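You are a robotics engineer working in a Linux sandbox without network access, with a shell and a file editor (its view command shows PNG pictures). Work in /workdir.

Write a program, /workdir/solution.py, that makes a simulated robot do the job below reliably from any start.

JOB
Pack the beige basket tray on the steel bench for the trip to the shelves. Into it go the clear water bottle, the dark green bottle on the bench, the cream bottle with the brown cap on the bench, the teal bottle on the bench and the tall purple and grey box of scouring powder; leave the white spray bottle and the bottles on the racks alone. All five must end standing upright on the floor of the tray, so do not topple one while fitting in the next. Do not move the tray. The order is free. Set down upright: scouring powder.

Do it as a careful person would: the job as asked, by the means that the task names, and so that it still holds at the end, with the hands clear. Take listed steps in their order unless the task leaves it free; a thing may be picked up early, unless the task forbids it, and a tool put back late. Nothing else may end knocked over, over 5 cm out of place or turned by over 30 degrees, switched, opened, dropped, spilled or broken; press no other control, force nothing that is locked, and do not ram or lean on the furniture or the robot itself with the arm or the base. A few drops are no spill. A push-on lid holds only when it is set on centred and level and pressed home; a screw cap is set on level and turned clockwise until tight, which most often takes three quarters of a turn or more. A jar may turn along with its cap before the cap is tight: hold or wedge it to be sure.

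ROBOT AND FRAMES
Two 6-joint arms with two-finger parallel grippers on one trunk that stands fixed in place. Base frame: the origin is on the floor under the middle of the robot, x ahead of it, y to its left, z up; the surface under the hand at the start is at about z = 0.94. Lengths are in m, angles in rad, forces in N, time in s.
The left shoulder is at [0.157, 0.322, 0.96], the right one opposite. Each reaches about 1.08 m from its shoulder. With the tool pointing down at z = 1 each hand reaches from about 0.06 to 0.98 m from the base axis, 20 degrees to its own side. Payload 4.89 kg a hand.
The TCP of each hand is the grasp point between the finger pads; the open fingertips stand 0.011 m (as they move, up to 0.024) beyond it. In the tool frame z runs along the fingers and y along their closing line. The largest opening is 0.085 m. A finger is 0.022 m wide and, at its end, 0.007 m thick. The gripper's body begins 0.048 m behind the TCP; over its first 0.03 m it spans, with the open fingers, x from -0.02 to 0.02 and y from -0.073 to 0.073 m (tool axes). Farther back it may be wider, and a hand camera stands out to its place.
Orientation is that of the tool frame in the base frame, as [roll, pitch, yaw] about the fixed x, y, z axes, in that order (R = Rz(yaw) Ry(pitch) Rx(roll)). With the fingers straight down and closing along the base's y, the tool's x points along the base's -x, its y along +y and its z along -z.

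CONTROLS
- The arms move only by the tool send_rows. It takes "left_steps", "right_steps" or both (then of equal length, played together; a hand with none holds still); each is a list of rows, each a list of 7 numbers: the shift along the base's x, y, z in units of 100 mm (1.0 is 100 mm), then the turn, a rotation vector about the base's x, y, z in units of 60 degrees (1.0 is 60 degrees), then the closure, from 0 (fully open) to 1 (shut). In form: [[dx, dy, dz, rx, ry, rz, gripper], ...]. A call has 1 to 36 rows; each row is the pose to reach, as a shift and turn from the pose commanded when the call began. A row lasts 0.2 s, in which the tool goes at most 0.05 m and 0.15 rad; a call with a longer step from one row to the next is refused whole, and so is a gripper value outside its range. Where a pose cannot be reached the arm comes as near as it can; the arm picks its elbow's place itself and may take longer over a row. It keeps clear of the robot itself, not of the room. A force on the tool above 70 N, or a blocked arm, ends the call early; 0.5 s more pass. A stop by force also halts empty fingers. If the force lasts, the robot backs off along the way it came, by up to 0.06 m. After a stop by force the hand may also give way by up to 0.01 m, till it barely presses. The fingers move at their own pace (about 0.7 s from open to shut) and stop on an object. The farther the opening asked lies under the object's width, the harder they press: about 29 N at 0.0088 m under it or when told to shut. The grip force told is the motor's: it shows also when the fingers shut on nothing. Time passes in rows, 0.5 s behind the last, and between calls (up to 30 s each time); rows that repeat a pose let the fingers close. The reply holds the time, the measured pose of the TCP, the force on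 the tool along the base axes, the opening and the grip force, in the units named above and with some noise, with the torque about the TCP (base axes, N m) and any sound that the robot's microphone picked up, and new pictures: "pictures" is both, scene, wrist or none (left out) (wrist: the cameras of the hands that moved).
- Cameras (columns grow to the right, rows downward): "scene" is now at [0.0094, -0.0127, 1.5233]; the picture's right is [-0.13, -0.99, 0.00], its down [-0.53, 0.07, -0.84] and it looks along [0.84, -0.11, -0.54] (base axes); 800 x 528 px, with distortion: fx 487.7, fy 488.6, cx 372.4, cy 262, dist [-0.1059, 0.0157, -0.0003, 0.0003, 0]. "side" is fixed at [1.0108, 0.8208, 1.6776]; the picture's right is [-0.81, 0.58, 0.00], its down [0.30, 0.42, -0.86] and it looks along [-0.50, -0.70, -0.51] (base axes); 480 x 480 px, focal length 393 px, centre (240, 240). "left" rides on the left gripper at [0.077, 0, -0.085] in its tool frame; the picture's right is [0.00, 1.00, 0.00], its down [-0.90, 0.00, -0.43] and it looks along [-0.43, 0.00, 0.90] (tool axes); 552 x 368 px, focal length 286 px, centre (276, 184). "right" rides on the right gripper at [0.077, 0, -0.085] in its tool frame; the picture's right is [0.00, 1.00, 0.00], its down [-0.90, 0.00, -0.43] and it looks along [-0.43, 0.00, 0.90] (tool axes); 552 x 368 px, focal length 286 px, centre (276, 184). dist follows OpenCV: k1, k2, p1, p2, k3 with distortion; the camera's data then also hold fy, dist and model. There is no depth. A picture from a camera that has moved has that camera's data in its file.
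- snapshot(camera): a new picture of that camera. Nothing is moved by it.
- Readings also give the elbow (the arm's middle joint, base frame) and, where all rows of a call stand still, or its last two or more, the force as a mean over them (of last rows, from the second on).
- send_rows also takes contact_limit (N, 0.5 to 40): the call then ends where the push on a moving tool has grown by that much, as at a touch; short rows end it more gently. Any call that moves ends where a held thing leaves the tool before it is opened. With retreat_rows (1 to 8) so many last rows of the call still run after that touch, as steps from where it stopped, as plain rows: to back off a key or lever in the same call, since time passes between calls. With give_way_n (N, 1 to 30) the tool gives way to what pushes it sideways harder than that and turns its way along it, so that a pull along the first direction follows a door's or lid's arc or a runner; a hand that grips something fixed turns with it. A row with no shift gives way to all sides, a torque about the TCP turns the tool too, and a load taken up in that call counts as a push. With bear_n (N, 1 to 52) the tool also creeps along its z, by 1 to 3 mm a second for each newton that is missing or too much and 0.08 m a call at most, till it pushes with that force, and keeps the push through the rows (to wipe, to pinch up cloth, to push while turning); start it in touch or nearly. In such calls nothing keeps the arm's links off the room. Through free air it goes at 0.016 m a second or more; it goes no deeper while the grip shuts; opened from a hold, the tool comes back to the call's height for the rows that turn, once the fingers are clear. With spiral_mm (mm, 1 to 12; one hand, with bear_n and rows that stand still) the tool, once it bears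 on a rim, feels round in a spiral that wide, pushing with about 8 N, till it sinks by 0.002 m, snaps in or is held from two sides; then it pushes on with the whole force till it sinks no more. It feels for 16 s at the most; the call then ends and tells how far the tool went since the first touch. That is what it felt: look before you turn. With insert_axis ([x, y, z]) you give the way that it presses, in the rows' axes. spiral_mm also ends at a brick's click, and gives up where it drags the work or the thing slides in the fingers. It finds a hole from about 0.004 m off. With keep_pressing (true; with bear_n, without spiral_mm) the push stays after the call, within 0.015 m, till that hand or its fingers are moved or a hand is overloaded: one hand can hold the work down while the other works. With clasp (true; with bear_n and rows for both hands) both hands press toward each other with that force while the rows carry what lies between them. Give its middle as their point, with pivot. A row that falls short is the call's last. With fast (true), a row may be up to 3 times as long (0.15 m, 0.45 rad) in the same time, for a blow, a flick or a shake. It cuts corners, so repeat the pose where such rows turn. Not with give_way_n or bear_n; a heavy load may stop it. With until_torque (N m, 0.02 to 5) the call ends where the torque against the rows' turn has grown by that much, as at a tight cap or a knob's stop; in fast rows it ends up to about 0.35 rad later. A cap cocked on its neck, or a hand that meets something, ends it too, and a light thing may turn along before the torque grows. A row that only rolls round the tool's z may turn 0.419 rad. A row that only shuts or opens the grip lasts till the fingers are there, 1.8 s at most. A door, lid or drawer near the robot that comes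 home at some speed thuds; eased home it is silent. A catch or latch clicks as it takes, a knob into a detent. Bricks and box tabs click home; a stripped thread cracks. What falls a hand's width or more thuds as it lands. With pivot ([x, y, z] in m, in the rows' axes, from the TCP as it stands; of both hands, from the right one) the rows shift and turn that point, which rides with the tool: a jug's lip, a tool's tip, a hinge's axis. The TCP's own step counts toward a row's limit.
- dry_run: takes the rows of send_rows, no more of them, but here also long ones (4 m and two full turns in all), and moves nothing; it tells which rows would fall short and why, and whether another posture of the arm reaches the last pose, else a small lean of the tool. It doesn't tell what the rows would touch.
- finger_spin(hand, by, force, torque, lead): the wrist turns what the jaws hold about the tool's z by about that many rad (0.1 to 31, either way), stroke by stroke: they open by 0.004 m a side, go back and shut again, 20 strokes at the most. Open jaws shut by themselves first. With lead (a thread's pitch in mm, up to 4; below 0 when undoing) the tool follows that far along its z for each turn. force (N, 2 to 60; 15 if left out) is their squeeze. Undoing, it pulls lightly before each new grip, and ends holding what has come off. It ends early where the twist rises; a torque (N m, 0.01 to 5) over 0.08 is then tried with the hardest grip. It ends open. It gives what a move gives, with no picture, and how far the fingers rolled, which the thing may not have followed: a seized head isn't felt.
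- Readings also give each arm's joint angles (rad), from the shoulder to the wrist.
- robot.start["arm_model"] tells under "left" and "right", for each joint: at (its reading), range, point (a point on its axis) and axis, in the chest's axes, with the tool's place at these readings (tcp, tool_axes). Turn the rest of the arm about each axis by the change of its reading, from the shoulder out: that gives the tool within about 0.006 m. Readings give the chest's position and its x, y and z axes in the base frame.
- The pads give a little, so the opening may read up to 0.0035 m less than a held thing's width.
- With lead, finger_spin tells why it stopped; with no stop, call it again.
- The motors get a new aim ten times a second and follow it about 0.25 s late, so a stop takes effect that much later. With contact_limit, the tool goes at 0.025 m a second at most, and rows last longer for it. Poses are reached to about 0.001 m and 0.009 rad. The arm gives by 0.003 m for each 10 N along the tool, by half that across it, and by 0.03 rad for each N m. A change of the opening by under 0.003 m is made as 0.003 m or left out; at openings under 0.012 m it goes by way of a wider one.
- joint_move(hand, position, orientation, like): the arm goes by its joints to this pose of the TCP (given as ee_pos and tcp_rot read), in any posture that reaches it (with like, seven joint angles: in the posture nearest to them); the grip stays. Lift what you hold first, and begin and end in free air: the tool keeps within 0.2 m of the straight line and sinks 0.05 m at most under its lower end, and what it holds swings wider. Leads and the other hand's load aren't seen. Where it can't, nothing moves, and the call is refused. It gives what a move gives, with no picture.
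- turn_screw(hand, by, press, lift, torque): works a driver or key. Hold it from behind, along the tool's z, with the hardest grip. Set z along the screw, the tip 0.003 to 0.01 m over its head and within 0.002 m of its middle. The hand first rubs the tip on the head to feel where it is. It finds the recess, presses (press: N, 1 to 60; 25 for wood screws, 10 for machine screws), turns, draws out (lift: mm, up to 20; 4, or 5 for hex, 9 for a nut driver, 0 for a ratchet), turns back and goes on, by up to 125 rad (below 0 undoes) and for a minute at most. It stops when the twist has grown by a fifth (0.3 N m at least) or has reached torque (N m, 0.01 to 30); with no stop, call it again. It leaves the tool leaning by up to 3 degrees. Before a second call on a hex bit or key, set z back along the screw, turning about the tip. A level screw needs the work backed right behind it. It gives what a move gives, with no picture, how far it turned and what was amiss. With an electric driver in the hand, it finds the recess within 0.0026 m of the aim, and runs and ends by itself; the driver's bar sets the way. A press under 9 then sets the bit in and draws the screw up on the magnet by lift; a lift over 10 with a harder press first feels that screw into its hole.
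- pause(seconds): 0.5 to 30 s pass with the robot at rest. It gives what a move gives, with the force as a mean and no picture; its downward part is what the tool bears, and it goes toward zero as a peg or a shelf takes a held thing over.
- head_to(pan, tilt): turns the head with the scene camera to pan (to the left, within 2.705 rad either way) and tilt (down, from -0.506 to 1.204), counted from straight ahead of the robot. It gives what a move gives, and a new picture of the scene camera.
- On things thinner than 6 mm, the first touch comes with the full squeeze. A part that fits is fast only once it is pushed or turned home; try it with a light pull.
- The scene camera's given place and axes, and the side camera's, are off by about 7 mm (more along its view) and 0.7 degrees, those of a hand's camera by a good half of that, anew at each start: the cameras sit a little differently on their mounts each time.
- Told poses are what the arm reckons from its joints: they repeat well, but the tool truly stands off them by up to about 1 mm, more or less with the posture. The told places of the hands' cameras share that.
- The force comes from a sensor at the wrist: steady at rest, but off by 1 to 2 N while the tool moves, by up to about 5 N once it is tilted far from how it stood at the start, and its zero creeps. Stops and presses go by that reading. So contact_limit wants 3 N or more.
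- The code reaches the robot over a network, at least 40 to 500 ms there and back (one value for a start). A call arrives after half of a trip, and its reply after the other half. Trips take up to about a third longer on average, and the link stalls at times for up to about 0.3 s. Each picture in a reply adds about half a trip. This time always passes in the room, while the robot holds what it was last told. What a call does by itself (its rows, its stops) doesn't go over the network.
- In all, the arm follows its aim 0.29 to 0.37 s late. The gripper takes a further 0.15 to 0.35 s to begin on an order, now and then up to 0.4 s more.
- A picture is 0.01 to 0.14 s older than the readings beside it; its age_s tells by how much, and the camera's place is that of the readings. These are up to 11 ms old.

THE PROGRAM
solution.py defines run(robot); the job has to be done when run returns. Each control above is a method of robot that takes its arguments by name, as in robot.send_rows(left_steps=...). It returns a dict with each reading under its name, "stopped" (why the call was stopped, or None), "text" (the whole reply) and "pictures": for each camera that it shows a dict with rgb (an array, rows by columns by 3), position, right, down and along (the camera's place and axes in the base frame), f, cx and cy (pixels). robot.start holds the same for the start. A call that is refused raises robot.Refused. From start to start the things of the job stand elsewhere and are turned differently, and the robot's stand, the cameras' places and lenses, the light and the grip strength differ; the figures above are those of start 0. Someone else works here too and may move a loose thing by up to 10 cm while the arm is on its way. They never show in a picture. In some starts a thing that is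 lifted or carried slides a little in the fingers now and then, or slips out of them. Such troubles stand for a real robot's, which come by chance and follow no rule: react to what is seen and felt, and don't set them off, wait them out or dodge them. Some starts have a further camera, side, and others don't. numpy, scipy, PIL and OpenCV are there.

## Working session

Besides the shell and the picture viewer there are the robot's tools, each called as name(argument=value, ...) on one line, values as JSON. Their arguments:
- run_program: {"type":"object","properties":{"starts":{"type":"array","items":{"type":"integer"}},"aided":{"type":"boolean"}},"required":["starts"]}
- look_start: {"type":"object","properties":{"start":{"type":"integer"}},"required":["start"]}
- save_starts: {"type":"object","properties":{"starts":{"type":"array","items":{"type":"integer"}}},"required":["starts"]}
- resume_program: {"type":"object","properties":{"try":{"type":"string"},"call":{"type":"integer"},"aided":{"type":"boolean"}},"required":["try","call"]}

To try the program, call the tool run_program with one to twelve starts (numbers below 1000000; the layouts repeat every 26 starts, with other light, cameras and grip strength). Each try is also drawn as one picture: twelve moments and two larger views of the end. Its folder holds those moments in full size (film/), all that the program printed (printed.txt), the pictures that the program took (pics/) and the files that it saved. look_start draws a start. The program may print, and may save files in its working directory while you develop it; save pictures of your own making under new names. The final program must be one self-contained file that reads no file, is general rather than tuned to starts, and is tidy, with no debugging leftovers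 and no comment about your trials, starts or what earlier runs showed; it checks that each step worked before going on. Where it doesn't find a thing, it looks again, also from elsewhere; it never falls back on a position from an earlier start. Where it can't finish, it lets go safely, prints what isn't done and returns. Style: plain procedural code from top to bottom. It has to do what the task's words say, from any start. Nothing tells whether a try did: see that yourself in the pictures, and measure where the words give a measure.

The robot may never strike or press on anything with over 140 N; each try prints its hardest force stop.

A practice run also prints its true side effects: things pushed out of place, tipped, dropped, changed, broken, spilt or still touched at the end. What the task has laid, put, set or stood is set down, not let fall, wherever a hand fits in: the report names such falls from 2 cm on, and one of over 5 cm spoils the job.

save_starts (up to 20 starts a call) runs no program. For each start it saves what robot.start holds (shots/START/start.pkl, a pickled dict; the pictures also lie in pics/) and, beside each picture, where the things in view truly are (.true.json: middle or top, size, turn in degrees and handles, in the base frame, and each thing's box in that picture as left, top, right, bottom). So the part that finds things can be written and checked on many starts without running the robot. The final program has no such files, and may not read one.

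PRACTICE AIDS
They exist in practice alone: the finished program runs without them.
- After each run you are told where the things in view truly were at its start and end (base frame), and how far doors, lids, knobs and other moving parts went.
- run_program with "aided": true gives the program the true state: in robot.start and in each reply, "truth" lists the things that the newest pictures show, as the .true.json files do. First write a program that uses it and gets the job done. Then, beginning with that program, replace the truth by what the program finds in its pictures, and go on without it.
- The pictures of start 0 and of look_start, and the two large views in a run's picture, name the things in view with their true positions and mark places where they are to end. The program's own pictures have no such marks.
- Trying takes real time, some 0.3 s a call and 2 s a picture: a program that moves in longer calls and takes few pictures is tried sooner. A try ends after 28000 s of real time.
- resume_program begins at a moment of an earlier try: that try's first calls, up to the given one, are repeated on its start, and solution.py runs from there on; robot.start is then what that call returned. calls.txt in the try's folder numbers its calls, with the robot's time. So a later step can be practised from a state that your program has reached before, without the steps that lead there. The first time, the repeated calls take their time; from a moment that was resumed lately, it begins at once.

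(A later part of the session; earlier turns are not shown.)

View /workdir/dev/m.png

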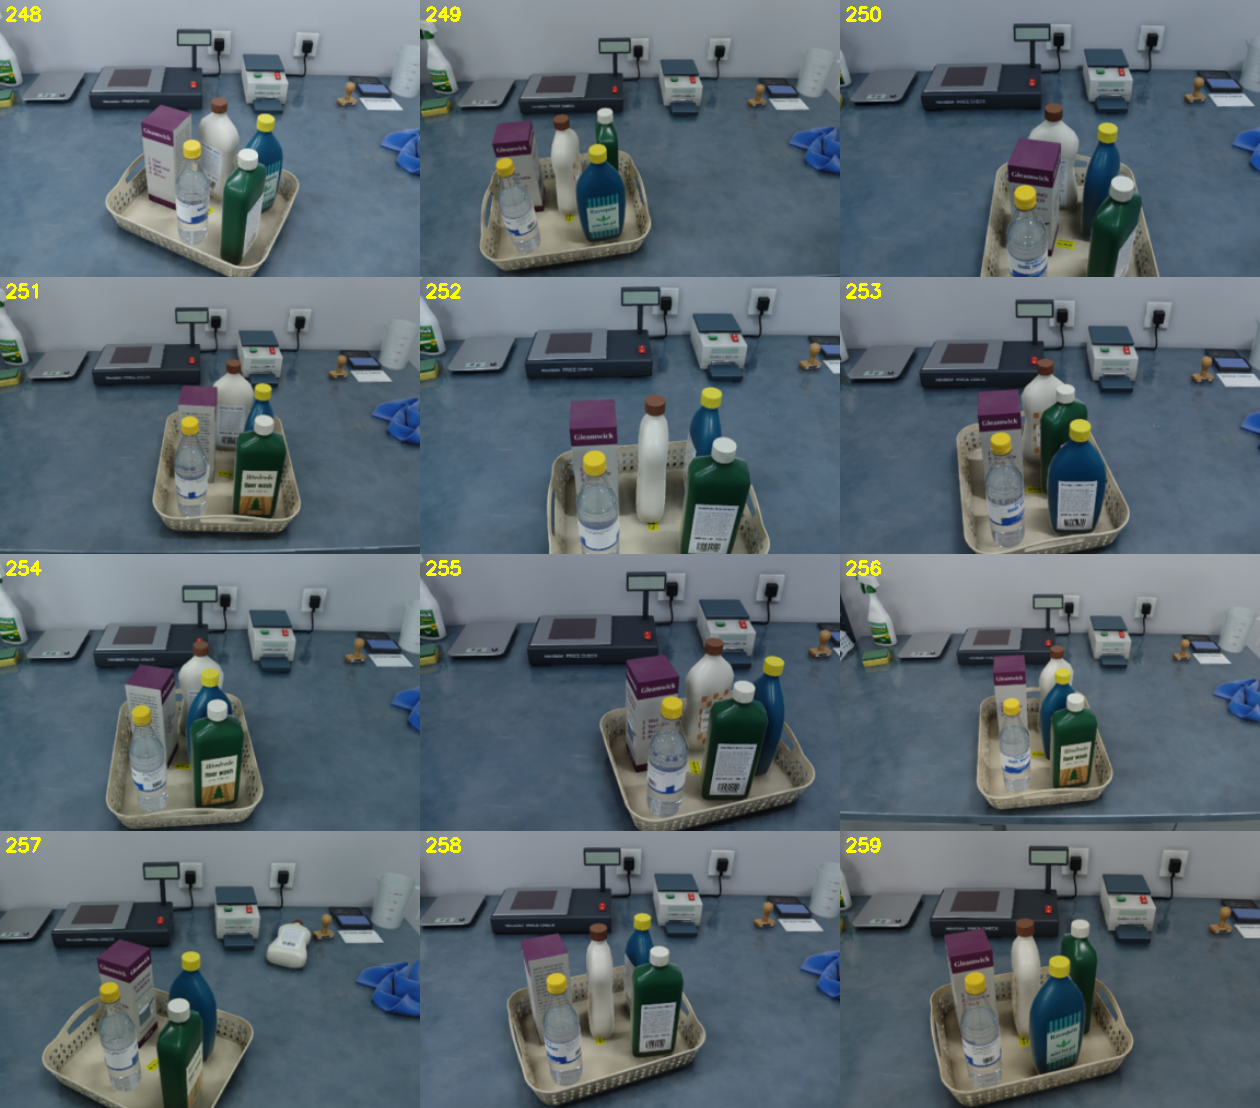

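```bash
cd /workdir; cat src/b_arm.py src/d_plan.py
```

```text
# ---------------------------------------------------------------- arms

SIDE = {'left': -1, 'right': 1}
ARM_BASE = np.array([0.06, -0.42, 0.96])
BASES = ARM_BASE[:2] * [(1, side) for side in SIDE.values()]
UPPER_ARM, FOREARM, WRIST_1, WRIST_2, WRIST_3 = 0.425, 0.392, 0.134, 0.1, 0.242
JOINT_LOW = np.array([-2.0, -0.75, 0.36, -0.3, 0.5, -2.9])
JOINT_HIGH = np.array([2.0, 1.4, 2.4, 3.5, 2.4, 2.9])
OPEN = 0.085


def tool_axes(poses):
    """The tool's x, y and z, as columns, at these hand poses."""
    azimuth, tilt = poses[..., 3], poses[..., 4]
    ahead = np.stack([np.cos(azimuth), np.sin(azimuth), 0 * tilt], -1)
    along = np.sin(tilt)[..., None] * ahead - np.cos(tilt)[..., None] * UP
    across = np.cross(UP, ahead)
    return np.stack([np.cross(across, along), across, along], -1)


def arm_posture(hand, poses):
    """Joint angles, and balls (centres, radii) that cover the arm's links, at these hand poses."""
    mirror = np.array([1, SIDE[hand], 1])
    axes = tool_axes(poses)
    x, z = axes[..., 0] * mirror, axes[..., 2] * mirror
    wrist = poses[..., :3] * mirror - ARM_BASE - WRIST_3 * z
    swing = np.arctan2(wrist[..., 1], wrist[..., 0])
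    swing -= np.arcsin(np.minimum(WRIST_1 / np.hypot(wrist[..., 0], wrist[..., 1]), 1))
    out = np.stack([np.cos(swing), np.sin(swing), 0 * swing], -1)
    side = np.cross(UP, out)
    pitch = np.arctan2(-(z * out).sum(-1), -z[..., 2])
    link = np.cos(pitch)[..., None] * out - np.sin(pitch)[..., None] * UP
    knuckle = wrist - WRIST_2 * link
    reach, height = (knuckle * out).sum(-1), knuckle[..., 2]
    cosine = (reach ** 2 + height ** 2 - UPPER_ARM ** 2 - FOREARM ** 2) / (2 * UPPER_ARM * FOREARM)
    bend = np.arccos(np.clip(cosine, -1, 1))
    lift = np.arctan2(reach, height) - np.arctan2(FOREARM * np.sin(bend), UPPER_ARM + FOREARM * np.cos(bend))
    joints = np.stack([swing, lift, bend, lift + bend - pitch, np.arccos(np.clip((z * side).sum(-1), -1, 1)),
                       np.arctan2((np.cross(x, link) * z).sum(-1), -(link * x).sum(-1))], -1)
    elbow = UPPER_ARM * (np.sin(lift)[..., None] * out + np.cos(lift)[..., None] * UP)
    forearm_end = knuckle - WRIST_1 * side
    links = [(0.5 * elbow + 0.138 * side, elbow + 0.138 * side, 4, 0.06), (elbow + 0.17 * side, elbow, 4, 0.066),
             (elbow, forearm_end, 10, 0.048), (forearm_end - 0.025 * side, knuckle, 4, 0.048),
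             (knuckle - 0.025 * link, wrist, 4, 0.048), (wrist - 0.025 * z, wrist + 0.125 * z, 5, 0.048)]
    centres = np.concatenate([np.linspace(a, b, count, axis=-2) for a, b, count, _ in links], -2)
    return joints, (centres + ARM_BASE) * mirror, np.concatenate([[radius] * count for _, _, count, radius in links])


def outward(hand, places):
    """The azimuth from the arm's base to these places."""
    return np.arctan2(places[..., 1] - ARM_BASE[1] * SIDE[hand], places[..., 0] - ARM_BASE[0])


def fingertip(opening):
    """How far the fingertips stand beyond the TCP."""
    return np.interp(opening, (0.03, 0.06, OPEN), (0.0237, 0.0195, 0.011))


def robot_balls(hand, poses, opening):
    """Balls (centres, radii) that cover the hand, its camera and the arm."""
    tip, half = fingertip(opening), opening / 2
    finger = [(x, half + 0.006, tip - back, 0.007) for x in (-0.005, 0.005) for back in (0.006, 0.018, 0.03)]
    finger += [(0, half + 0.014, tip - 0.046, 0.016), (0, 0.034 + 0.47 * half, -0.063, 0.021),
               (0, 0.025, -0.072, 0.023)]
    body = [(0.08, 0, -0.095, 0.022), (0.05, 0, -0.11, 0.018), (-0.05, 0, -0.1, 0.033), (0, 0, -0.1, 0.042)]
    balls = np.vstack([finger, np.multiply(finger, (1, -1, 1, 1)), body])
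    centres = poses[..., None, :3] + balls[:, :3] @ np.swapaxes(tool_axes(poses), -1, -2)
    _, arm_centres, arm_radii = arm_posture(hand, poses)
    return np.concatenate([centres, arm_centres], -2), np.r_[balls[:, 3], arm_radii]


def measured_pose(reply, hand):
    place, axes = np.array(reply[hand + '_ee_pos']), Rotation.from_euler('xyz', reply[hand + '_tcp_rot']).as_matrix()
    azimuth = outward(hand, place) + wrap(np.arctan2(-axes[0, 1], axes[1, 1]) - outward(hand, place))
    return np.r_[place, azimuth, np.arctan2(-axes[2, 0], -axes[2, 2])]


# ---------------------------------------------------------------- planning

RELEASE = {name: OPEN if name == 'box' else 0.06 for name in THINGS}
WIDTH = {name: 0.075 if name == 'box' else 0.032 for name in THINGS}
# How far a thing can slide down in the fingers and still be held; it is carried that much above the tray or the others.
SLIDE = {name: 0.042 if name == 'box' else 0.025 for name in THINGS}
OVER_TRAY, OVER_THINGS, CLEAR_HEIGHT = 0.08, 0.24, 1.22
CAP_AHEAD = 0.0095
SWING_LEAN = 0.85
LEFT_OUT = 200


def park_pose(hand):
    return np.array([0.4, -0.5 * SIDE[hand], 1.42, 0.7 * SIDE[hand], 0.3])


def obstacles(cell, without=None):
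    walls = np.abs(FINE['tray'].normals[:, 2]) < 0.6
    return cKDTree(np.vstack([np.zeros(3)] + [thing_points(name, pose)[walls if name == 'tray' else ...]
                                              for name, pose in cell.poses.items() if name != without]))


def gaps(tree, centres, radii=0.0):
    """The least distance from each set of balls to the obstacles, as far as it matters."""
    radii = np.broadcast_to(radii, centres.shape[:-1])
    near = centres[..., 2] - radii < tree.maxes[2] + 0.05
    result = np.full(radii.shape, 0.05)
    result[near] = tree.query(centres[near], distance_upper_bound=0.05 + radii.max())[0] - radii[near]
    return np.minimum(result.min(-1), 0.05)


def risk(gap):
    return np.where(gap > 0.003, 30 * np.exp(-np.maximum(gap, 0) / 0.006), np.inf)


def hand_cost(hand, tree, paths, opening):
    """The cost of each sequence of hand poses: infinite where it is out of reach or touches something."""
    cost = np.full(len(paths), np.inf)
    joints = arm_posture(hand, paths)[0]
    good = ((joints > JOINT_LOW) & (joints < JOINT_HIGH)).all((1, 2))
    good &= (np.abs(paths[..., 3] - outward(hand, paths)) < 3).all(1)
    if good.any():
        centres, radii = robot_balls(hand, paths[good], opening)
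        above_bench = (centres[..., 2] - radii).min((1, 2)) - BENCH
        strain = 4 * np.maximum(0.6 - joints[good, :, 2], 0) + (joints[good, :, 4] - np.pi / 2) ** 2
        cost[good] = risk(gaps(tree, centres, radii).min(1)) + risk(above_bench + 0.008) / 4 + strain.max(1)
    return cost


def between(waypoints, count):
    """Poses along straight legs through the waypoints (second last axis), count to a leg."""
    legs = np.linspace(waypoints[..., :-1, :], waypoints[..., 1:, :], count + 1, axis=-2)[..., 1:, :]
    return np.concatenate([waypoints[..., :1, :], legs.reshape(*legs.shape[:-3], -1, legs.shape[-1])], -2)


def grip_poses(name, pose, azimuths, tilts):
    """Hand poses that take a bottle by its cap or the box by its top, as deep as the fingers' links allow."""
    (middle,), (turn,) = thing_frames(name, pose)
    grips = np.stack(np.broadcast_arrays(0.0, 0.0, 0.0, azimuths, tilts), -1)
    along = tool_axes(grips)[..., 2]
    if name == 'box':
        slant = np.arccos(np.clip(-along @ turn[:, 2], 0.2, 1))
        back = 0.012 * np.sin(slant)
        height = 0.2 - (0.033 + back - 0.0375 * np.sin(slant)) / np.cos(slant)
    else:
        back = np.full(along.shape[:-1], CAP_AHEAD)
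        height = np.full(along.shape[:-1], 0.207 if name == 'water' else 0.216)
    grips[..., :3] = middle + (height - MIDDLE)[..., None] * turn[:, 2] - back[..., None] * along
    return grips


def hover_poses(grips):
    """Where the hand stands just before it closes in on these grips, and just after it has left them."""
    poses = grips.copy()
    poses[..., :3] += 0.035 * UP - 0.07 * tool_axes(grips)[..., 2]
    return poses


def carrying(name, start, grip, poses):
    """The hand poses that bring a thing, taken at start with this grip, to these poses."""
    (middle,), (turn,) = thing_frames(name, start)
    middles, turns = thing_frames(name, poses)
    flat = poses.reshape(-1, 6)
    tilts = grip[4] + np.cos(grip[3] - start[4]) * (start[3] - flat[:, 3])
    places = middles + turns @ ((grip[:3] - middle) @ turn)
    return np.c_[places, grip[3] + flat[:, 2] - start[2], tilts].reshape(*poses.shape[:-1], 5)


def grip_opening(name, pose):
    """How wide the fingers close in on a thing; there is less room round a fallen one."""
    return 0.05 if pose[3] > 0 and name != 'box' else OPEN


def grip_choices(name, pose, hand):
    """The azimuths and tilts at which a hand might take a thing, and how awkward each is."""
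    ahead = outward(hand, pose)
    if pose[3] > 0:
        lengthwise = ahead + wrap(pose[4] - ahead + np.array([0, np.pi]))
        azimuths, tilts = combinations(lengthwise, np.arange(-1.2, 1.3, 0.12)).T
        slants = np.abs(tilts + np.cos(azimuths - pose[4]) * pose[3])
        cost = np.where(slants < {'box': 1.15, 'water': 2.3}.get(name, 2.1), 0.5 * slants ** 2, np.inf)
    elif name == 'box':
        square_on = ahead + wrap(pose[2] - ahead + np.arange(4) * np.pi / 2)
        azimuths, tilts = combinations(square_on, np.arange(0, 1.15, 0.1)).T
        cost = 4 * tilts
    else:
        azimuths, tilts = combinations(ahead + np.arange(-5, 6) * 0.25, np.arange(0, 1.35, 0.1)).T
        cost = 2 * (tilts - 0.3) ** 2
    return azimuths, tilts, cost + 0.3 * (azimuths - ahead) ** 2


def grip_options(cell, name, tree, like=None):
    """The usable grips of a thing as (cost, hand, hand pose), the best first; like keeps them near a move's grip."""
    pose, options = cell.poses[name], []
    for hand in [like.hand] if like else SIDE:
        azimuths, tilts, cost = grip_choices(name, pose, hand)
        grips = grip_poses(name, pose, azimuths, tilts)
        if like:
            change = np.abs(grips[:, 3:] - like.hands[0, 3:]).max(1)
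            cost += np.where(change < 0.3, 30 * change, np.inf)
        for failed in cell.failures:
            if (failed.name, failed.hand) == (name, hand):
                cost += np.where(np.abs(grips[:, 3:] - failed.hands[0, 3:]).max(1) < 0.3, 4, 1)
        cost += hand_cost(hand, tree, between(np.stack([hover_poses(grips), grips], 1), 4), grip_opening(name, pose))
        if pose[3] == 0:
            lifts = between(np.stack([grips, grips + (0, 0, OVER_TRAY + SLIDE[name], 0, 0)], 1), 3)
            cost += hand_cost(hand, tree, lifts, WIDTH[name]) / 4
        options += [(c, hand, grip) for c, grip in zip(cost, grips) if np.isfinite(c)]
    return sorted(options, key=lambda option: option[0])


def is_packed(cell, name):
    pose = cell.poses.get(name)
    if pose is None or pose[3] > 0 or pose[5] > FLOOR_RISE:
        return False
    return tray_margin(cell.poses['tray'], thing_points(name, pose, COARSE)) > -0.012


def footprint(name):
    """Four discs (centres, radius) that cover a thing seen from above."""
    if name == 'box':
        return combinations((-0.021, 0.021), (-0.021, 0.021)), 0.022
    length, width = np.max(OUTLINES[name][1], axis=0)[1:] / 1000
    return np.linspace((width - length, 0), (length - width, 0), 4), width + 0.001


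def tray_layouts(cell, scatter=0.0):
    """Arrangements of all that stands and isn't placed yet, as (cost, {name: pose}), the best first.

    Each thing gets room all round, a free way in, and a spot in reach of an arm that can fetch it."""
    tray = cell.poses['tray']
    names = [name for name in THINGS if name in cell.poses and cell.poses[name][3] == 0]
    free = np.array([name not in cell.placed for name in names])
    now = np.array([cell.poses[name][:3] for name in names])
    centres, radii = map(np.array, zip(*map(footprint, names)))
    periods = np.array([np.pi / 2 if name == 'box' else np.pi for name in names])
    others = ~np.eye(len(names), dtype=bool)[:, None, :, None]
    least_distance = radii[:, None, None, None] + radii[:, None]
    too_far = np.maximum(np.linalg.norm(now[:, None, :2] - BASES, axis=-1) - 0.97, 0)
    too_far -= too_far.min(1, keepdims=True)

    def cost(values):
        spots = now.copy()
        spots[free] = values.reshape(-1, 3) * (0.02, 0.02, 0.5)
        cos, sin = np.cos(spots[:, 2:]), np.sin(spots[:, 2:])
        discs = spots[:, None, :2] + centres * cos[..., None] + centres[..., ::-1] * (-1, 1) * sin[..., None]
        way = now[:, :2] - spots[:, :2]
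        length = np.linalg.norm(way, axis=1)
        total = 2 * length.sum() + 0.2 * (np.sin((spots[:, 2] - now[:, 2]) * np.pi / periods) ** 2).sum()
        for back, weight in ((0, 3), (0.04, 1), (0.08, 1), (0.12, 1)):
            coming = discs + (way * (back / (length + 1e-6))[:, None])[:, None]
            gap = np.linalg.norm(coming[:, :, None, None] - discs, axis=-1) - least_distance
            total += weight * (np.logaddexp(0, (0.016 - gap) / 0.007) * others)[free].sum() / 2
        reach = (np.linalg.norm(spots[:, None, :2] - BASES, axis=-1) + 20 * too_far).min(1)
        total += np.logaddexp(0, (reach[free] - 0.94) / 0.012).sum()
        margin = tray_margin(tray, discs[:, :, None]) - radii[:, None]
        return total + 3 * np.logaddexp(0, (0.004 - margin[free]) / 0.003).sum()

    layouts = []
    bearings = np.arctan2(*(now[free, :2] - tray[:2]).T[::-1])
    for spread in scatter + np.linspace(0, 1.5, 10):
        angles = bearings + spread * RANDOM.standard_normal(len(bearings))
        first = np.c_[tray[0] + 0.08 * np.cos(angles), tray[1] + 0.08 * np.sin(angles), angles]
        result = minimize(cost, (first / (0.02, 0.02, 0.5)).ravel(), method='L-BFGS-B', options={'maxiter': 40})
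        spots = result.x.reshape(-1, 3) * (0.02, 0.02, 0.5)
        layouts.append((result.fun, dict(zip(np.array(names)[free], spots))))
    return sorted(layouts, key=lambda layout: layout[0])


def spot_poses(cell, name, tree, spot):
    """The thing's poses at a spot in the tray or on the bench, turned every way that keeps its outline, and costs."""
    pose, tray = cell.poses[name], cell.poses['tray']
    period = {'box': np.pi / 2, 'water': 0.4}.get(name, np.pi)
    yaws = pose[2] + wrap(spot[2] - pose[2], period) + period * np.arange(-3, 4)
    in_tray = tray_margin(tray, spot[None]) > 0
    spots = np.array([(spot[0], spot[1], yaw, 0, pose[4], FLOOR_RISE * in_tray) for yaw in yaws])
    points = thing_points(name, spots, COARSE)
    return spots, risk(gaps(tree, points)) + (risk(tray_margin(tray, points) + 0.012) if in_tray else 0)


def ending_cost(name, hand, tree, grips):
    """The cost of letting go of a thing at each of these hand poses and drawing back."""
    return hand_cost(hand, tree, between(np.stack([grips, hover_poses(grips)], 1), 3), RELEASE[name])


def route_cost(name, hand, tree, paths, hands):
    """The cost of moving the held thing along each of these paths."""
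    cost = hand_cost(hand, tree, hands, WIDTH[name])
    good = np.isfinite(cost)
    if good.any():
        cost[good] += risk(gaps(tree, thing_points(name, paths[good], COARSE)[..., ::3, :]).min(1) - 0.003)
    return cost + 2 * np.linalg.norm(np.diff(paths[..., :2], axis=1), axis=-1).sum(1)


def lifted(name, hand, tree, start, grip):
    """The thing's pose after the lift; it is drawn in from the bench's front edge as far as there is room."""
    pose = np.r_[start[:5], OVER_TRAY + SLIDE[name]]
    inward = min(EDGE + 0.16 - start[0], 0.13)
    if inward < 0.02 or start[5] > FLOOR_RISE:
        return pose
    shares, sways = combinations(np.linspace(0, 1, 5), np.linspace(-0.6, 0.6, 5)).T
    ends = pose + inward * shares[:, None] * np.c_[np.ones_like(sways), sways, np.zeros((len(sways), 4))]
    paths = between(np.stack([np.broadcast_to(start, ends.shape), ends], 1), 10)[:, 2:]
    hands = carrying(name, start, grip, paths)
    paths[..., 5] = np.maximum(paths[..., 5] - SLIDE[name], 0)
    return ends[np.argmin(route_cost(name, hand, tree, paths, hands) - 20 * inward * shares)]


def plan_carry(name, hand, tree, start, grip, spots, spot_costs):
    """The best way to a spot as (cost, the thing's poses, the hand's): up, across or round the others, and down."""
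    costs = spot_costs + ending_cost(name, hand, tree, carrying(name, start, grip, spots))
    costs += 0.3 * (spots[:, 2] - start[2]) ** 2
    raised, steps = lifted(name, hand, tree, start, grip), np.arange(-3, 4) * 0.05
    detours = np.vstack([combinations(steps, steps, raised[5]),
                         combinations(steps[1::2], steps[1::2], OVER_THINGS + SLIDE[name])])
    best = (np.inf, None, None)
    for k in np.argsort(costs)[:2]:
        if costs[k] + 1 >= best[0]:
            break
        routes = np.tile([start, raised, (raised + spots[k]) / 2, spots[k], spots[k]], (len(detours), 1, 1))
        routes[:, 2, :2] += detours[:, :2]
        routes[:, 1:4, 5] = detours[:, 2:]
        nearest, farthest = min(raised[0], spots[k, 0], EDGE) - 0.001, max(raised[0], spots[k, 0], 0.9)
        routes = routes[(routes[:, 2, 0] >= nearest) & (routes[:, 2, 0] <= farthest)]
        hands = carrying(name, start, grip, routes)
        cost = costs[k] + 5 * (routes[:, 1, 5] > raised[5]) + 5 * np.maximum(EDGE + 0.16 - routes[:, 2, 0], 0)
        cost += route_cost(name, hand, tree, between(routes[:, 1:4], 9), between(hands[:, 1:4], 9))
        if cost.min() < best[0]:
            best = (cost.min(), routes[cost.argmin()], hands[cost.argmin()])
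    return best


def swung(hands, swings):
    """The hand poses after they have tilted that much further about the cap that they hold."""
    poses = hands + swings[..., None] * (0, 0, 0, 0, 1)
    poses[..., :3] += CAP_AHEAD * (tool_axes(hands) - tool_axes(poses))[..., 2]
    return poses


def plan_raise(name, hand, tree, start, grip, tray):
    """The best way to stand a fallen thing up on its foot, as (cost, the thing's poses, the hand's).

    While a bottle leans far, its weight swings it between the pads, so the hand need not turn all the way with it."""
    ahead = np.array([np.cos(start[4]), np.sin(start[4])])
    along, aside, turn = combinations(np.arange(-0.15, 0.26, 0.04), np.arange(-2, 3) * 0.06, np.arange(-3, 4) * 0.45).T
    ends = np.c_[start[:2] + along[:, None] * ahead + aside[:, None] * (-ahead[1], ahead[0]),
                 start[2] + turn, 0 * turn, start[4] + turn, 0 * turn]
    points = thing_points(name, ends, COARSE)
    in_tray = tray_margin(tray, points) > 0
    ends[in_tray, 5] = FLOOR_RISE
    costs = risk(gaps(tree, points[:, ::2])) + 12 * np.hypot(along + MIDDLE * np.sin(start[3]), aside) + turn ** 2
    costs += 200 * np.maximum(EDGE + 0.04 - ends[:, 0], 0) * ~in_tray + 100 * np.maximum(ends[:, 0] - 0.98, 0)
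    can_swing = name != 'box' and start[3] > 1.05
    choice, swings = combinations(np.arange(len(ends)), np.arange(5) * 0.45 if can_swing else 0).T
    choice, swings = choice.astype(int), -np.cos(grip[3] - start[4]) * swings
    last_hands = swung(carrying(name, start, grip, ends)[choice], swings)
    costs = costs[choice] + np.abs(swings) + ending_cost(name, hand, tree, last_hands)
    order = np.argsort(costs)[:60]
    shares = np.linspace(0, 1, 13)[:, None] ** (2, 2, 3, 1, 3, 1)
    paths = start + (ends[choice[order], None] - start) * shares
    swung_shares = np.minimum((start[3] - paths[..., 3]) / max(start[3] - SWING_LEAN, 0.01), 1)
    paths = np.concatenate([paths[:, :1], paths[:, 1:] + (0, 0, 0, 0, 0, 0.002), paths[:, -1:]], 1)
    hands = swung(carrying(name, start, grip, paths), swings[order, None] * swung_shares[:, np.r_[:13, 12]])
    costs = costs[order] + route_cost(name, hand, tree, paths[:, 4:], hands[:, 4:])
    costs += hand_cost(hand, tree, hands[:, :4], WIDTH[name])
    return costs.min(), paths[costs.argmin()], hands[costs.argmin()]


def plan_transit(hand, tree, start, goal):
    """Waypoints that bring the empty hand over the things from one pose to another, or None."""
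    changes = combinations((0, 0.1, -0.1), (0, 0.08, 0.16, -0.08), (0, 0.35, -0.35), (0, 0.7, 1.4))
    routes = np.tile([start, start, (start + goal) / 2, goal, goal], (len(changes), 1, 1))
    rises = np.maximum(CLEAR_HEIGHT - routes[:, 1:4, 2:3], 0)
    routes[:, 1:4, 2:3] += rises
    routes[:, 1:4, :2] += (ARM_BASE[:2] * (1, SIDE[hand]) - routes[:, 1:4, :2]) * rises * changes[:, 3, None, None]
    routes[:, 2, [0, 2, 4]] += changes[:, :3]
    costs = hand_cost(hand, tree, between(routes, 8)[:, 4:], OPEN) + np.abs(changes) @ (5, 5, 1, 1)
    return routes[costs.argmin(), 1:] if np.isfinite(costs.min()) else None


def plan_move(cell, name, spot=None, like=None, held=None):
    """The best way to handle a thing next: into the tray if it stands, onto its foot if it doesn't.

    held is the hand and its pose if the thing is gripped already."""
    tree, start = obstacles(cell, name), cell.poses[name]
    options = [(0, *held)] if held else grip_options(cell, name, tree, like)
    spots = spot_poses(cell, name, tree, spot) if start[3] == 0 else None
    best, tried = SimpleNamespace(cost=np.inf), []
    for cost, hand, grip in options:
        if cost + 1.5 >= best.cost or len(tried) >= (8 if np.isfinite(best.cost) else 25):
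            break
        if not like and any(h == hand and np.abs(g[3:] - grip[3:]).max() < (0.26 if spots else 0.13) for h, g in tried):
            continue
        tried.append((hand, grip))
        if spots:
            more, path, hands = plan_carry(name, hand, tree, start, grip, *spots)
        else:
            more, path, hands = plan_raise(name, hand, tree, start, grip, cell.poses['tray'])
        if cost + more >= best.cost:
            continue
        if like or held or plan_transit(hand, tree, park_pose(hand), hover_poses(grip)) is not None:
            best = SimpleNamespace(cost=cost + more, name=name, hand=hand, path=path, hands=hands)
    return best


def plan_turn(cell):
    """A move that takes the lying box by its middle and lays it down so that it can be stood up, or None."""
    tree, start = obstacles(cell, 'box'), cell.poses['box']
    (middle,), (turn,) = thing_frames('box', start)
    x, y, spin, rise = combinations(np.arange(-3, 2) * 0.07, np.arange(-3, 4) * 0.07, np.arange(-5, 6) * 0.5,
                                    (0.015, 0.09)).T
    paths = np.tile(start, (len(x), 4, 1))
    paths[:, 2:] += np.c_[x, y, spin, 0 * x, spin, 0 * x][:, None]
    paths[:, 1:3, 5] += rise[:, None]
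    wrists = paths[:, 3, :2] + 0.25 * np.c_[np.cos(paths[:, 3, 4]), np.sin(paths[:, 3, 4])]
    reach = np.linalg.norm(wrists[:, None] - BASES, axis=-1).min(1)
    costs = 10 * np.hypot(x, y) + 0.3 * np.abs(spin) + 20 * rise + 12 * np.abs(reach - 0.55)
    costs += risk(gaps(tree, thing_points('box', paths[:, 3], COARSE)))
    usable = np.isfinite(costs) & (paths[:, 3, 0] > EDGE + 0.04) & (paths[:, 3, 0] < 0.94)
    paths, costs, options, tried = paths[usable], costs[usable], [], []
    for hand, flip in product(SIDE, (0, np.pi)):
        azimuth = outward(hand, start) + wrap(start[4] + flip - outward(hand, start))
        along, azimuths, tilts = combinations((-0.035, -0.01, 0.015), azimuth, np.arange(-3, 4) * 0.2).T
        grips = np.c_[middle + along[:, None] * turn[:, 2] + 0.018 * UP, azimuths, tilts]
        cost = hand_cost(hand, tree, between(np.stack([hover_poses(grips), grips], 1), 4), OPEN)
        cost += tilts ** 2 + 40 * np.abs(along + 0.01)
        if np.isfinite(cost.min()):
            hands = carrying('box', start, grips[cost.argmin()], paths)
            total = cost.min() + costs + ending_cost('box', hand, tree, hands[:, 3]) \
                + route_cost('box', hand, tree, between(paths[:, 1:3], 10)[:, 1:], between(hands[:, 1:3], 10))
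            options += [SimpleNamespace(cost=total[k], name='box', hand=hand, path=paths[k], hands=hands[k])
                        for k in np.flatnonzero(np.isfinite(total))]
    for move in sorted(options, key=lambda move: move.cost):
        if len(tried) < 15 and all((np.abs(move.path[3] - end)[:3] > (0.1, 0.1, 0.6)).any() for end in tried):
            tried.append(move.path[3])
            if plan_move(SimpleNamespace(poses={**cell.poses, 'box': move.path[3]}, failures=[]), 'box').cost < 20:
                return move
    return None


def replan(cell, move):
    """The same move again, from where the thing is now seen to be."""
    if move.path[-1, 3] == 0:
        return plan_move(cell, move.name, move.path[-1], like=move)
    path = move.path + (cell.poses[move.name] - move.path[0]) * [[1], [1], [0], [0]]
    hands = carrying(move.name, move.path[0], move.hands[0], path)
    return SimpleNamespace(cost=move.cost, name=move.name, hand=move.hand, path=path, hands=hands)


def plan_order(cell, layout, limit):
    """The moves that bring things to their spots, the easy ones first, and their cost; it gives up at the limit."""
    ahead = SimpleNamespace(poses=dict(cell.poses), failures=cell.failures)
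    moves, left, total = [], list(layout), 0
    while left and total < limit:
        choices = []
        for name in left:
            choices.append(plan_move(ahead, name, layout[name]))
            if choices[-1].cost < 8:
                break
        move = min(choices, key=lambda choice: choice.cost)
        if not np.isfinite(move.cost):
            break
        moves.append(move)
        left.remove(move.name)
        ahead.poses[move.name] = move.path[-1]
        total += move.cost
    return moves, total + LEFT_OUT * len(left)


def plan_packing(cell):
    """The moves that pack the standing things, in the best order and arrangement that is found.

    While a thing is left out or its move is tight, arrangements less like how the things stand now are tried too."""
    best_cost, best_moves, tried = np.inf, [], []
    for scatter in (0, 1.5, 3):
        for cost, layout in tray_layouts(cell, scatter):
            places = np.array([spot[:2] for spot in layout.values()])
            if cost + 3 * len(layout) < best_cost and all(np.abs(places - other).max() > 0.02 for other in tried):
                tried.append(places)
                moves, more = plan_order(cell, layout, best_cost - cost)
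                if cost + more < best_cost:
                    best_cost, best_moves = cost + more, moves
        if sum(move.cost < 10 for move in best_moves) == len(layout):
            break
    return best_moves


def plan_nearer(cell, name):
    """A move that sets a thing from the edge of the arms' reach on a free spot of the bench nearer by, or None."""
    start = cell.poses[name]
    yaws = start[2] + np.arange(-2, 2) * 0.75
    spots = combinations(np.arange(EDGE + 0.12, 0.9, 0.04), np.arange(-0.48, 0.5, 0.04), yaws, 0, 0, 0)
    reach = np.linalg.norm(spots[:, None, :2] - BASES, axis=-1).max(1)
    is_nearer = reach < np.linalg.norm(start[:2] - BASES, axis=1).max() - 0.05
    costs = reach + 0.5 * np.linalg.norm(spots[:, :2] - start[:2], axis=1)
    costs += risk(gaps(obstacles(cell, name), thing_points(name, spots, COARSE)[:, ::3]) - 0.015)
    costs[~is_nearer | (tray_margin(cell.poses['tray'], spots[:, None]) > 0)] = np.inf
    for _ in range(12):
        if np.isfinite(costs.min()):
            spot = spots[costs.argmin()]
            move = plan_move(cell, name, spot)
            if move.cost < 30:
                return move
            costs[np.linalg.norm((spots - spot) * (1, 1, 0.1, 0, 0, 0), axis=1) < 0.1] = np.inf
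    return None
```

```bash
cd /workdir; cat dev/lib.py; echo ------; cat dev/t_fall.py; echo ------; cat dev/t_slips.py; echo -----; cat build.sh; cat src/z_dbg.py; ls dev; nproc
```

```text
import sys,glob; sys.path.insert(0,'/workdir/dev')
exec(''.join(open(f).read() for f in sorted(glob.glob('/workdir/src/*.py'))))
from data import old_run,rgb
from mont import mont
import time,pickle
exec(open('/workdir/dev/load.py').read());exec(open('/workdir/dev/draw.py').read())
------
exec(open('dev/lib.py').read())
from util import truth
def topple(cell,name,foot,rng):
    """pose after falling over from the upright pose foot"""
    tree=obstacles(cell,name);k=rng.integers(4)
    if name=='water': h=rng.uniform(0,7)
    elif name=='box' or rng.random()<0.15: h=foot[2]+k*np.pi/2
    else: h=foot[2]+np.pi/2+np.pi*(k%2)
    d=np.array([np.cos(h),np.sin(h)]);slide=rng.uniform(-0.03,0.06);last=None
    for lean in np.linspace(0.2,np.pi/2,30):
        p=np.r_[foot[:2]+d*(0.11*np.sin(lean)+0.03*(1-np.cos(lean))+slide*lean/1.57),foot[2],lean,h,0]
        if gaps(tree,thing_points(name,p,MEDIUM))<0.004: break
        last=p
    return last
def scenario(seed):
    rng=np.random.default_rng(seed)
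    cell=SimpleNamespace(poses={n:np.r_[t,0,0,0] for n,t in truth(seed%26).items()},failures=[],placed=set())
    P=plan_packing(cell);k=rng.integers(len(P))
    for p in P[:k]: cell.poses[p.name]=p.path[-1];cell.placed.add(p.name)
    p=P[k]
    for _ in range(50):
        foot=p.path[0].copy() if rng.random()<0.5 else between(p.path[1:4],20)[rng.integers(41)].copy();foot[5]=0
        if gaps(obstacles(cell,p.name),thing_points(p.name,foot,MEDIUM))<0.004:
            foot[:2]+=rng.normal(0,0.04,2)
            if gaps(obstacles(cell,p.name),thing_points(p.name,foot,MEDIUM))<0.004: continue
        f=topple(cell,p.name,foot,rng)
        if f is not None and f[3]>0.3 and f[0]>0.38: cell.poses[p.name]=f;return cell,p.name
    return scenario(seed+26*1000)
if __name__=='__main__' and sys.argv[1]=='make':
    pickle.dump([scenario(s) for s in range(104)],open('dev/falls.pkl','wb'));sys.exit()
S=pickle.load(open('dev/falls.pkl','rb'));ims=[];bad=[];costs=[]
col={'box':(160,0,160),'cream':(60,120,200),'teal':(160,140,0),'green':(0,120,0),'water':(255,80,0),'tray':(0,0,0)}
t0=time.time()
for i,(cell,name) in enumerate(S):
    if len(sys.argv)>2 and str(i) not in sys.argv[2:]: continue
    cell.reply=fake_reply();m=plan_move(cell,name);why=''
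    if not np.isfinite(m.cost): why='raise' if grip_options(cell,name,obstacles(cell,name)) else 'grip'
    costs.append(m.cost)
    if why:
        bad.append(f'{i}{name[0]}{why[0]}')
        im=np.full((200,300,3),255,'u1');px=lambda p:np.int32(np.c_[150-p[...,1]*200,250-p[...,0]*200])
        for n,p in cell.poses.items():
            (cv2.fillConvexPoly(im,cv2.convexHull(px(thing_points(n,p))),col[n]) if n==name else cv2.polylines(im,[cv2.convexHull(px(thing_points(n,p)))],True,col[n],1))
        cv2.circle(im,tuple(px(thing_points(name,cell.poses[name])[-1:])[0]),3,(0,0,255),-1)
        cv2.putText(im,f'{i} {name} {why} lean {cell.poses[name][3]:.2f}',(3,14),0,.45,(0,0,0));ims.append(im)
print(len(bad),bad,'costs',np.percentile([c for c in costs if np.isfinite(c)],[50,75,90,100]).round(1),f'{time.time()-t0:.0f}s')
if ims: mont(ims[:24],4,'dev/m.png')
------
import glob, re
for f in sorted(glob.glob('runs/0*/log.txt')):
    d = f.split('/')[1]
    if 'DROP' in open(f).read() or d[:3] < '010': continue
    L = open(f).read().split('\n')
    for i, l in enumerate(L):
        if l.startswith('MOVE'): mv = l
        if 'left the tool' in l:
            g = [float(x) for x in re.findall(r'\[([^\]]*)\]', mv)[0].split()]
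            p = [float(x) for x in re.findall(r'\[([^\]]*)\]', l)[0].split()]
            nxt = next((x for x in L[i:] if 'FOUND' in x or x.startswith('MOVE')), '')
            print(d, mv.split()[1], f'tilt {g[-1]:.1f} x {g[0]:.2f} dz {1000*(p[2]-g[2]):.0f} dxy {1000*((p[0]-g[0])**2+(p[1]-g[1])**2)**.5:.0f}', '|', nxt.strip()[:70])
-----
#!/bin/bash
cd /workdir
if [ "$1" = final ]; then cat src/[a-e]_*.py | grep -v '#DBG' > solution.py; else cat src/*.py $1 > solution.py; fi
python3 -m py_compile solution.py && wc -l solution.py


import pickle, time, traceback
np.set_printoptions(suppress=True)
LOG, DATA, TRUTH = [], [], {}
NAMES = {'scouring powder box': 'box', 'tile cleaner bottle': 'cream', 'toilet cleaner bottle': 'teal', 'floor cleaner bottle': 'green', 'water bottle': 'water', 'beige tray': 'tray'}
def log(*a): LOG.append(' '.join(map(str, a)))
def note(r):
    for t in r.get('truth') or []:
        if t['name'] in NAMES: TRUTH[NAMES[t['name']]] = t
def trace(cell, hand, poses):
    r = cell.reply
    err = '' if poses is None else np.round((measured_pose(r, hand) - poses[-1]) * 1000).astype(int)
    log(f"    t={r['time']} {hand} n={0 if poses is None else len(poses)} {np.round(r[hand + '_ee_pos'], 3)} {err} w={r[hand + '_width']} F={r[hand + '_force']}", ('STOP ' + r['stopped'][:75]) if r['stopped'] else '')
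def record(cell, replies):
    for r in replies:
        note(r)
        DATA.append({**{k: v for k, v in r.items() if k != 'pictures'}, 'pictures': {c: {k: v for k, v in p.items() if k != 'rgb'} for c, p in r['pictures'].items()}, 'known': dict(TRUTH), 'first': r is replies[0], 'state': {k: v for k, v in cell.reply.items() if k.endswith(('ee_pos', 'tcp_rot', 'width'))}})
def check(cell):
    DATA.append({'pictures': {}, 'known': dict(TRUTH), 'cell': {k: pickle.loads(pickle.dumps(v)) for k, v in vars(cell).items() if k in ('poses', 'errors', 'bench', 'held')}})
    out = []
    for n, p in cell.poses.items():
        if n in TRUTH:
            t = TRUTH[n]; c = np.array((t.get('centre') or t['top'])[:2])
            out.append(f"{n} {(p[0] - c[0]) * 1000:.0f},{(p[1] - c[1]) * 1000:.0f},{0 if n == 'water' else np.degrees(wrap(p[2] - np.radians(t['yaw']), np.pi / 2 if n == 'box' else np.pi)):.0f}" + (f" lean {np.degrees(p[3]):.0f}/{t.get('tilt')}" if p[3] or t.get('tilt', 0) > 2 else ''))
    if out: log('   err', ' | '.join(out))
real_run = run
def run(robot):
    t0 = time.process_time()
    try: real_run(robot)
    except Exception: print(traceback.format_exc())
    finally:
        open('log.txt', 'w').write('\n'.join(LOG) + '\n'); pickle.dump(DATA, open('data.pkl', 'wb'))
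        print(f'cpu {time.process_time() - t0:.0f}s moves', sum(l.startswith('MOVE') for l in LOG), 'slips', sum('left the tool' in l for l in LOG), ' '.join(l.split()[0] + ':' + l.split()[1] for l in LOG if l.startswith(('   MOVED', '   LOST', '   FOUND', '   NUDGED'))))
cells.pkl
colours.pkl
colours.py
colours2.py
data.py
draw.py
dry.npy
dry.py
ed.py
ed2.py
ed3.py
ed4.py
ed5.py
ed6.py
ed7.py
ed8.py
explore1.py
explore2.py
explore3.py
explore4.py
explore5.py
falls.pkl
flakes.py
h_box.py
h_drop.py
h_look.py
h_move.py
h_near.py
h_pivot.py
h_stop.py
kin.py
last.py
lib.py
load.py
lst.py
m.png
m0.png
m13.png
m2.png
m8.png
m_fall.png
m_plan.png
mont.py
o1.txt
o2.txt
pics.py
prof.py
prof2.py
shape.py
show.py
stats.py
stuck.pkl
t2.py
t3.py
t_210.py
t_above.py
t_cal.py
t_cal2.py
t_close.py
t_cls.py
t_col.py
t_edge.py
t_faces.py
t_fall.py
t_first.py
t_fit.py
t_flip.py
t_fp.py
t_loc.py
t_look.py
t_mask.py
t_mat.py
t_mat2.py
t_mem.py
t_mount.py
t_moved.py
t_one.py
t_plan.py
t_rand.py
t_rand1.py
t_rand2.py
t_rand3.py
t_sag.py
t_seq.py
t_slide.py
t_slips.py
t_stuck.py
t_why.py
t_why2.py
tidy1.py
trayview.py
util.py
2
```

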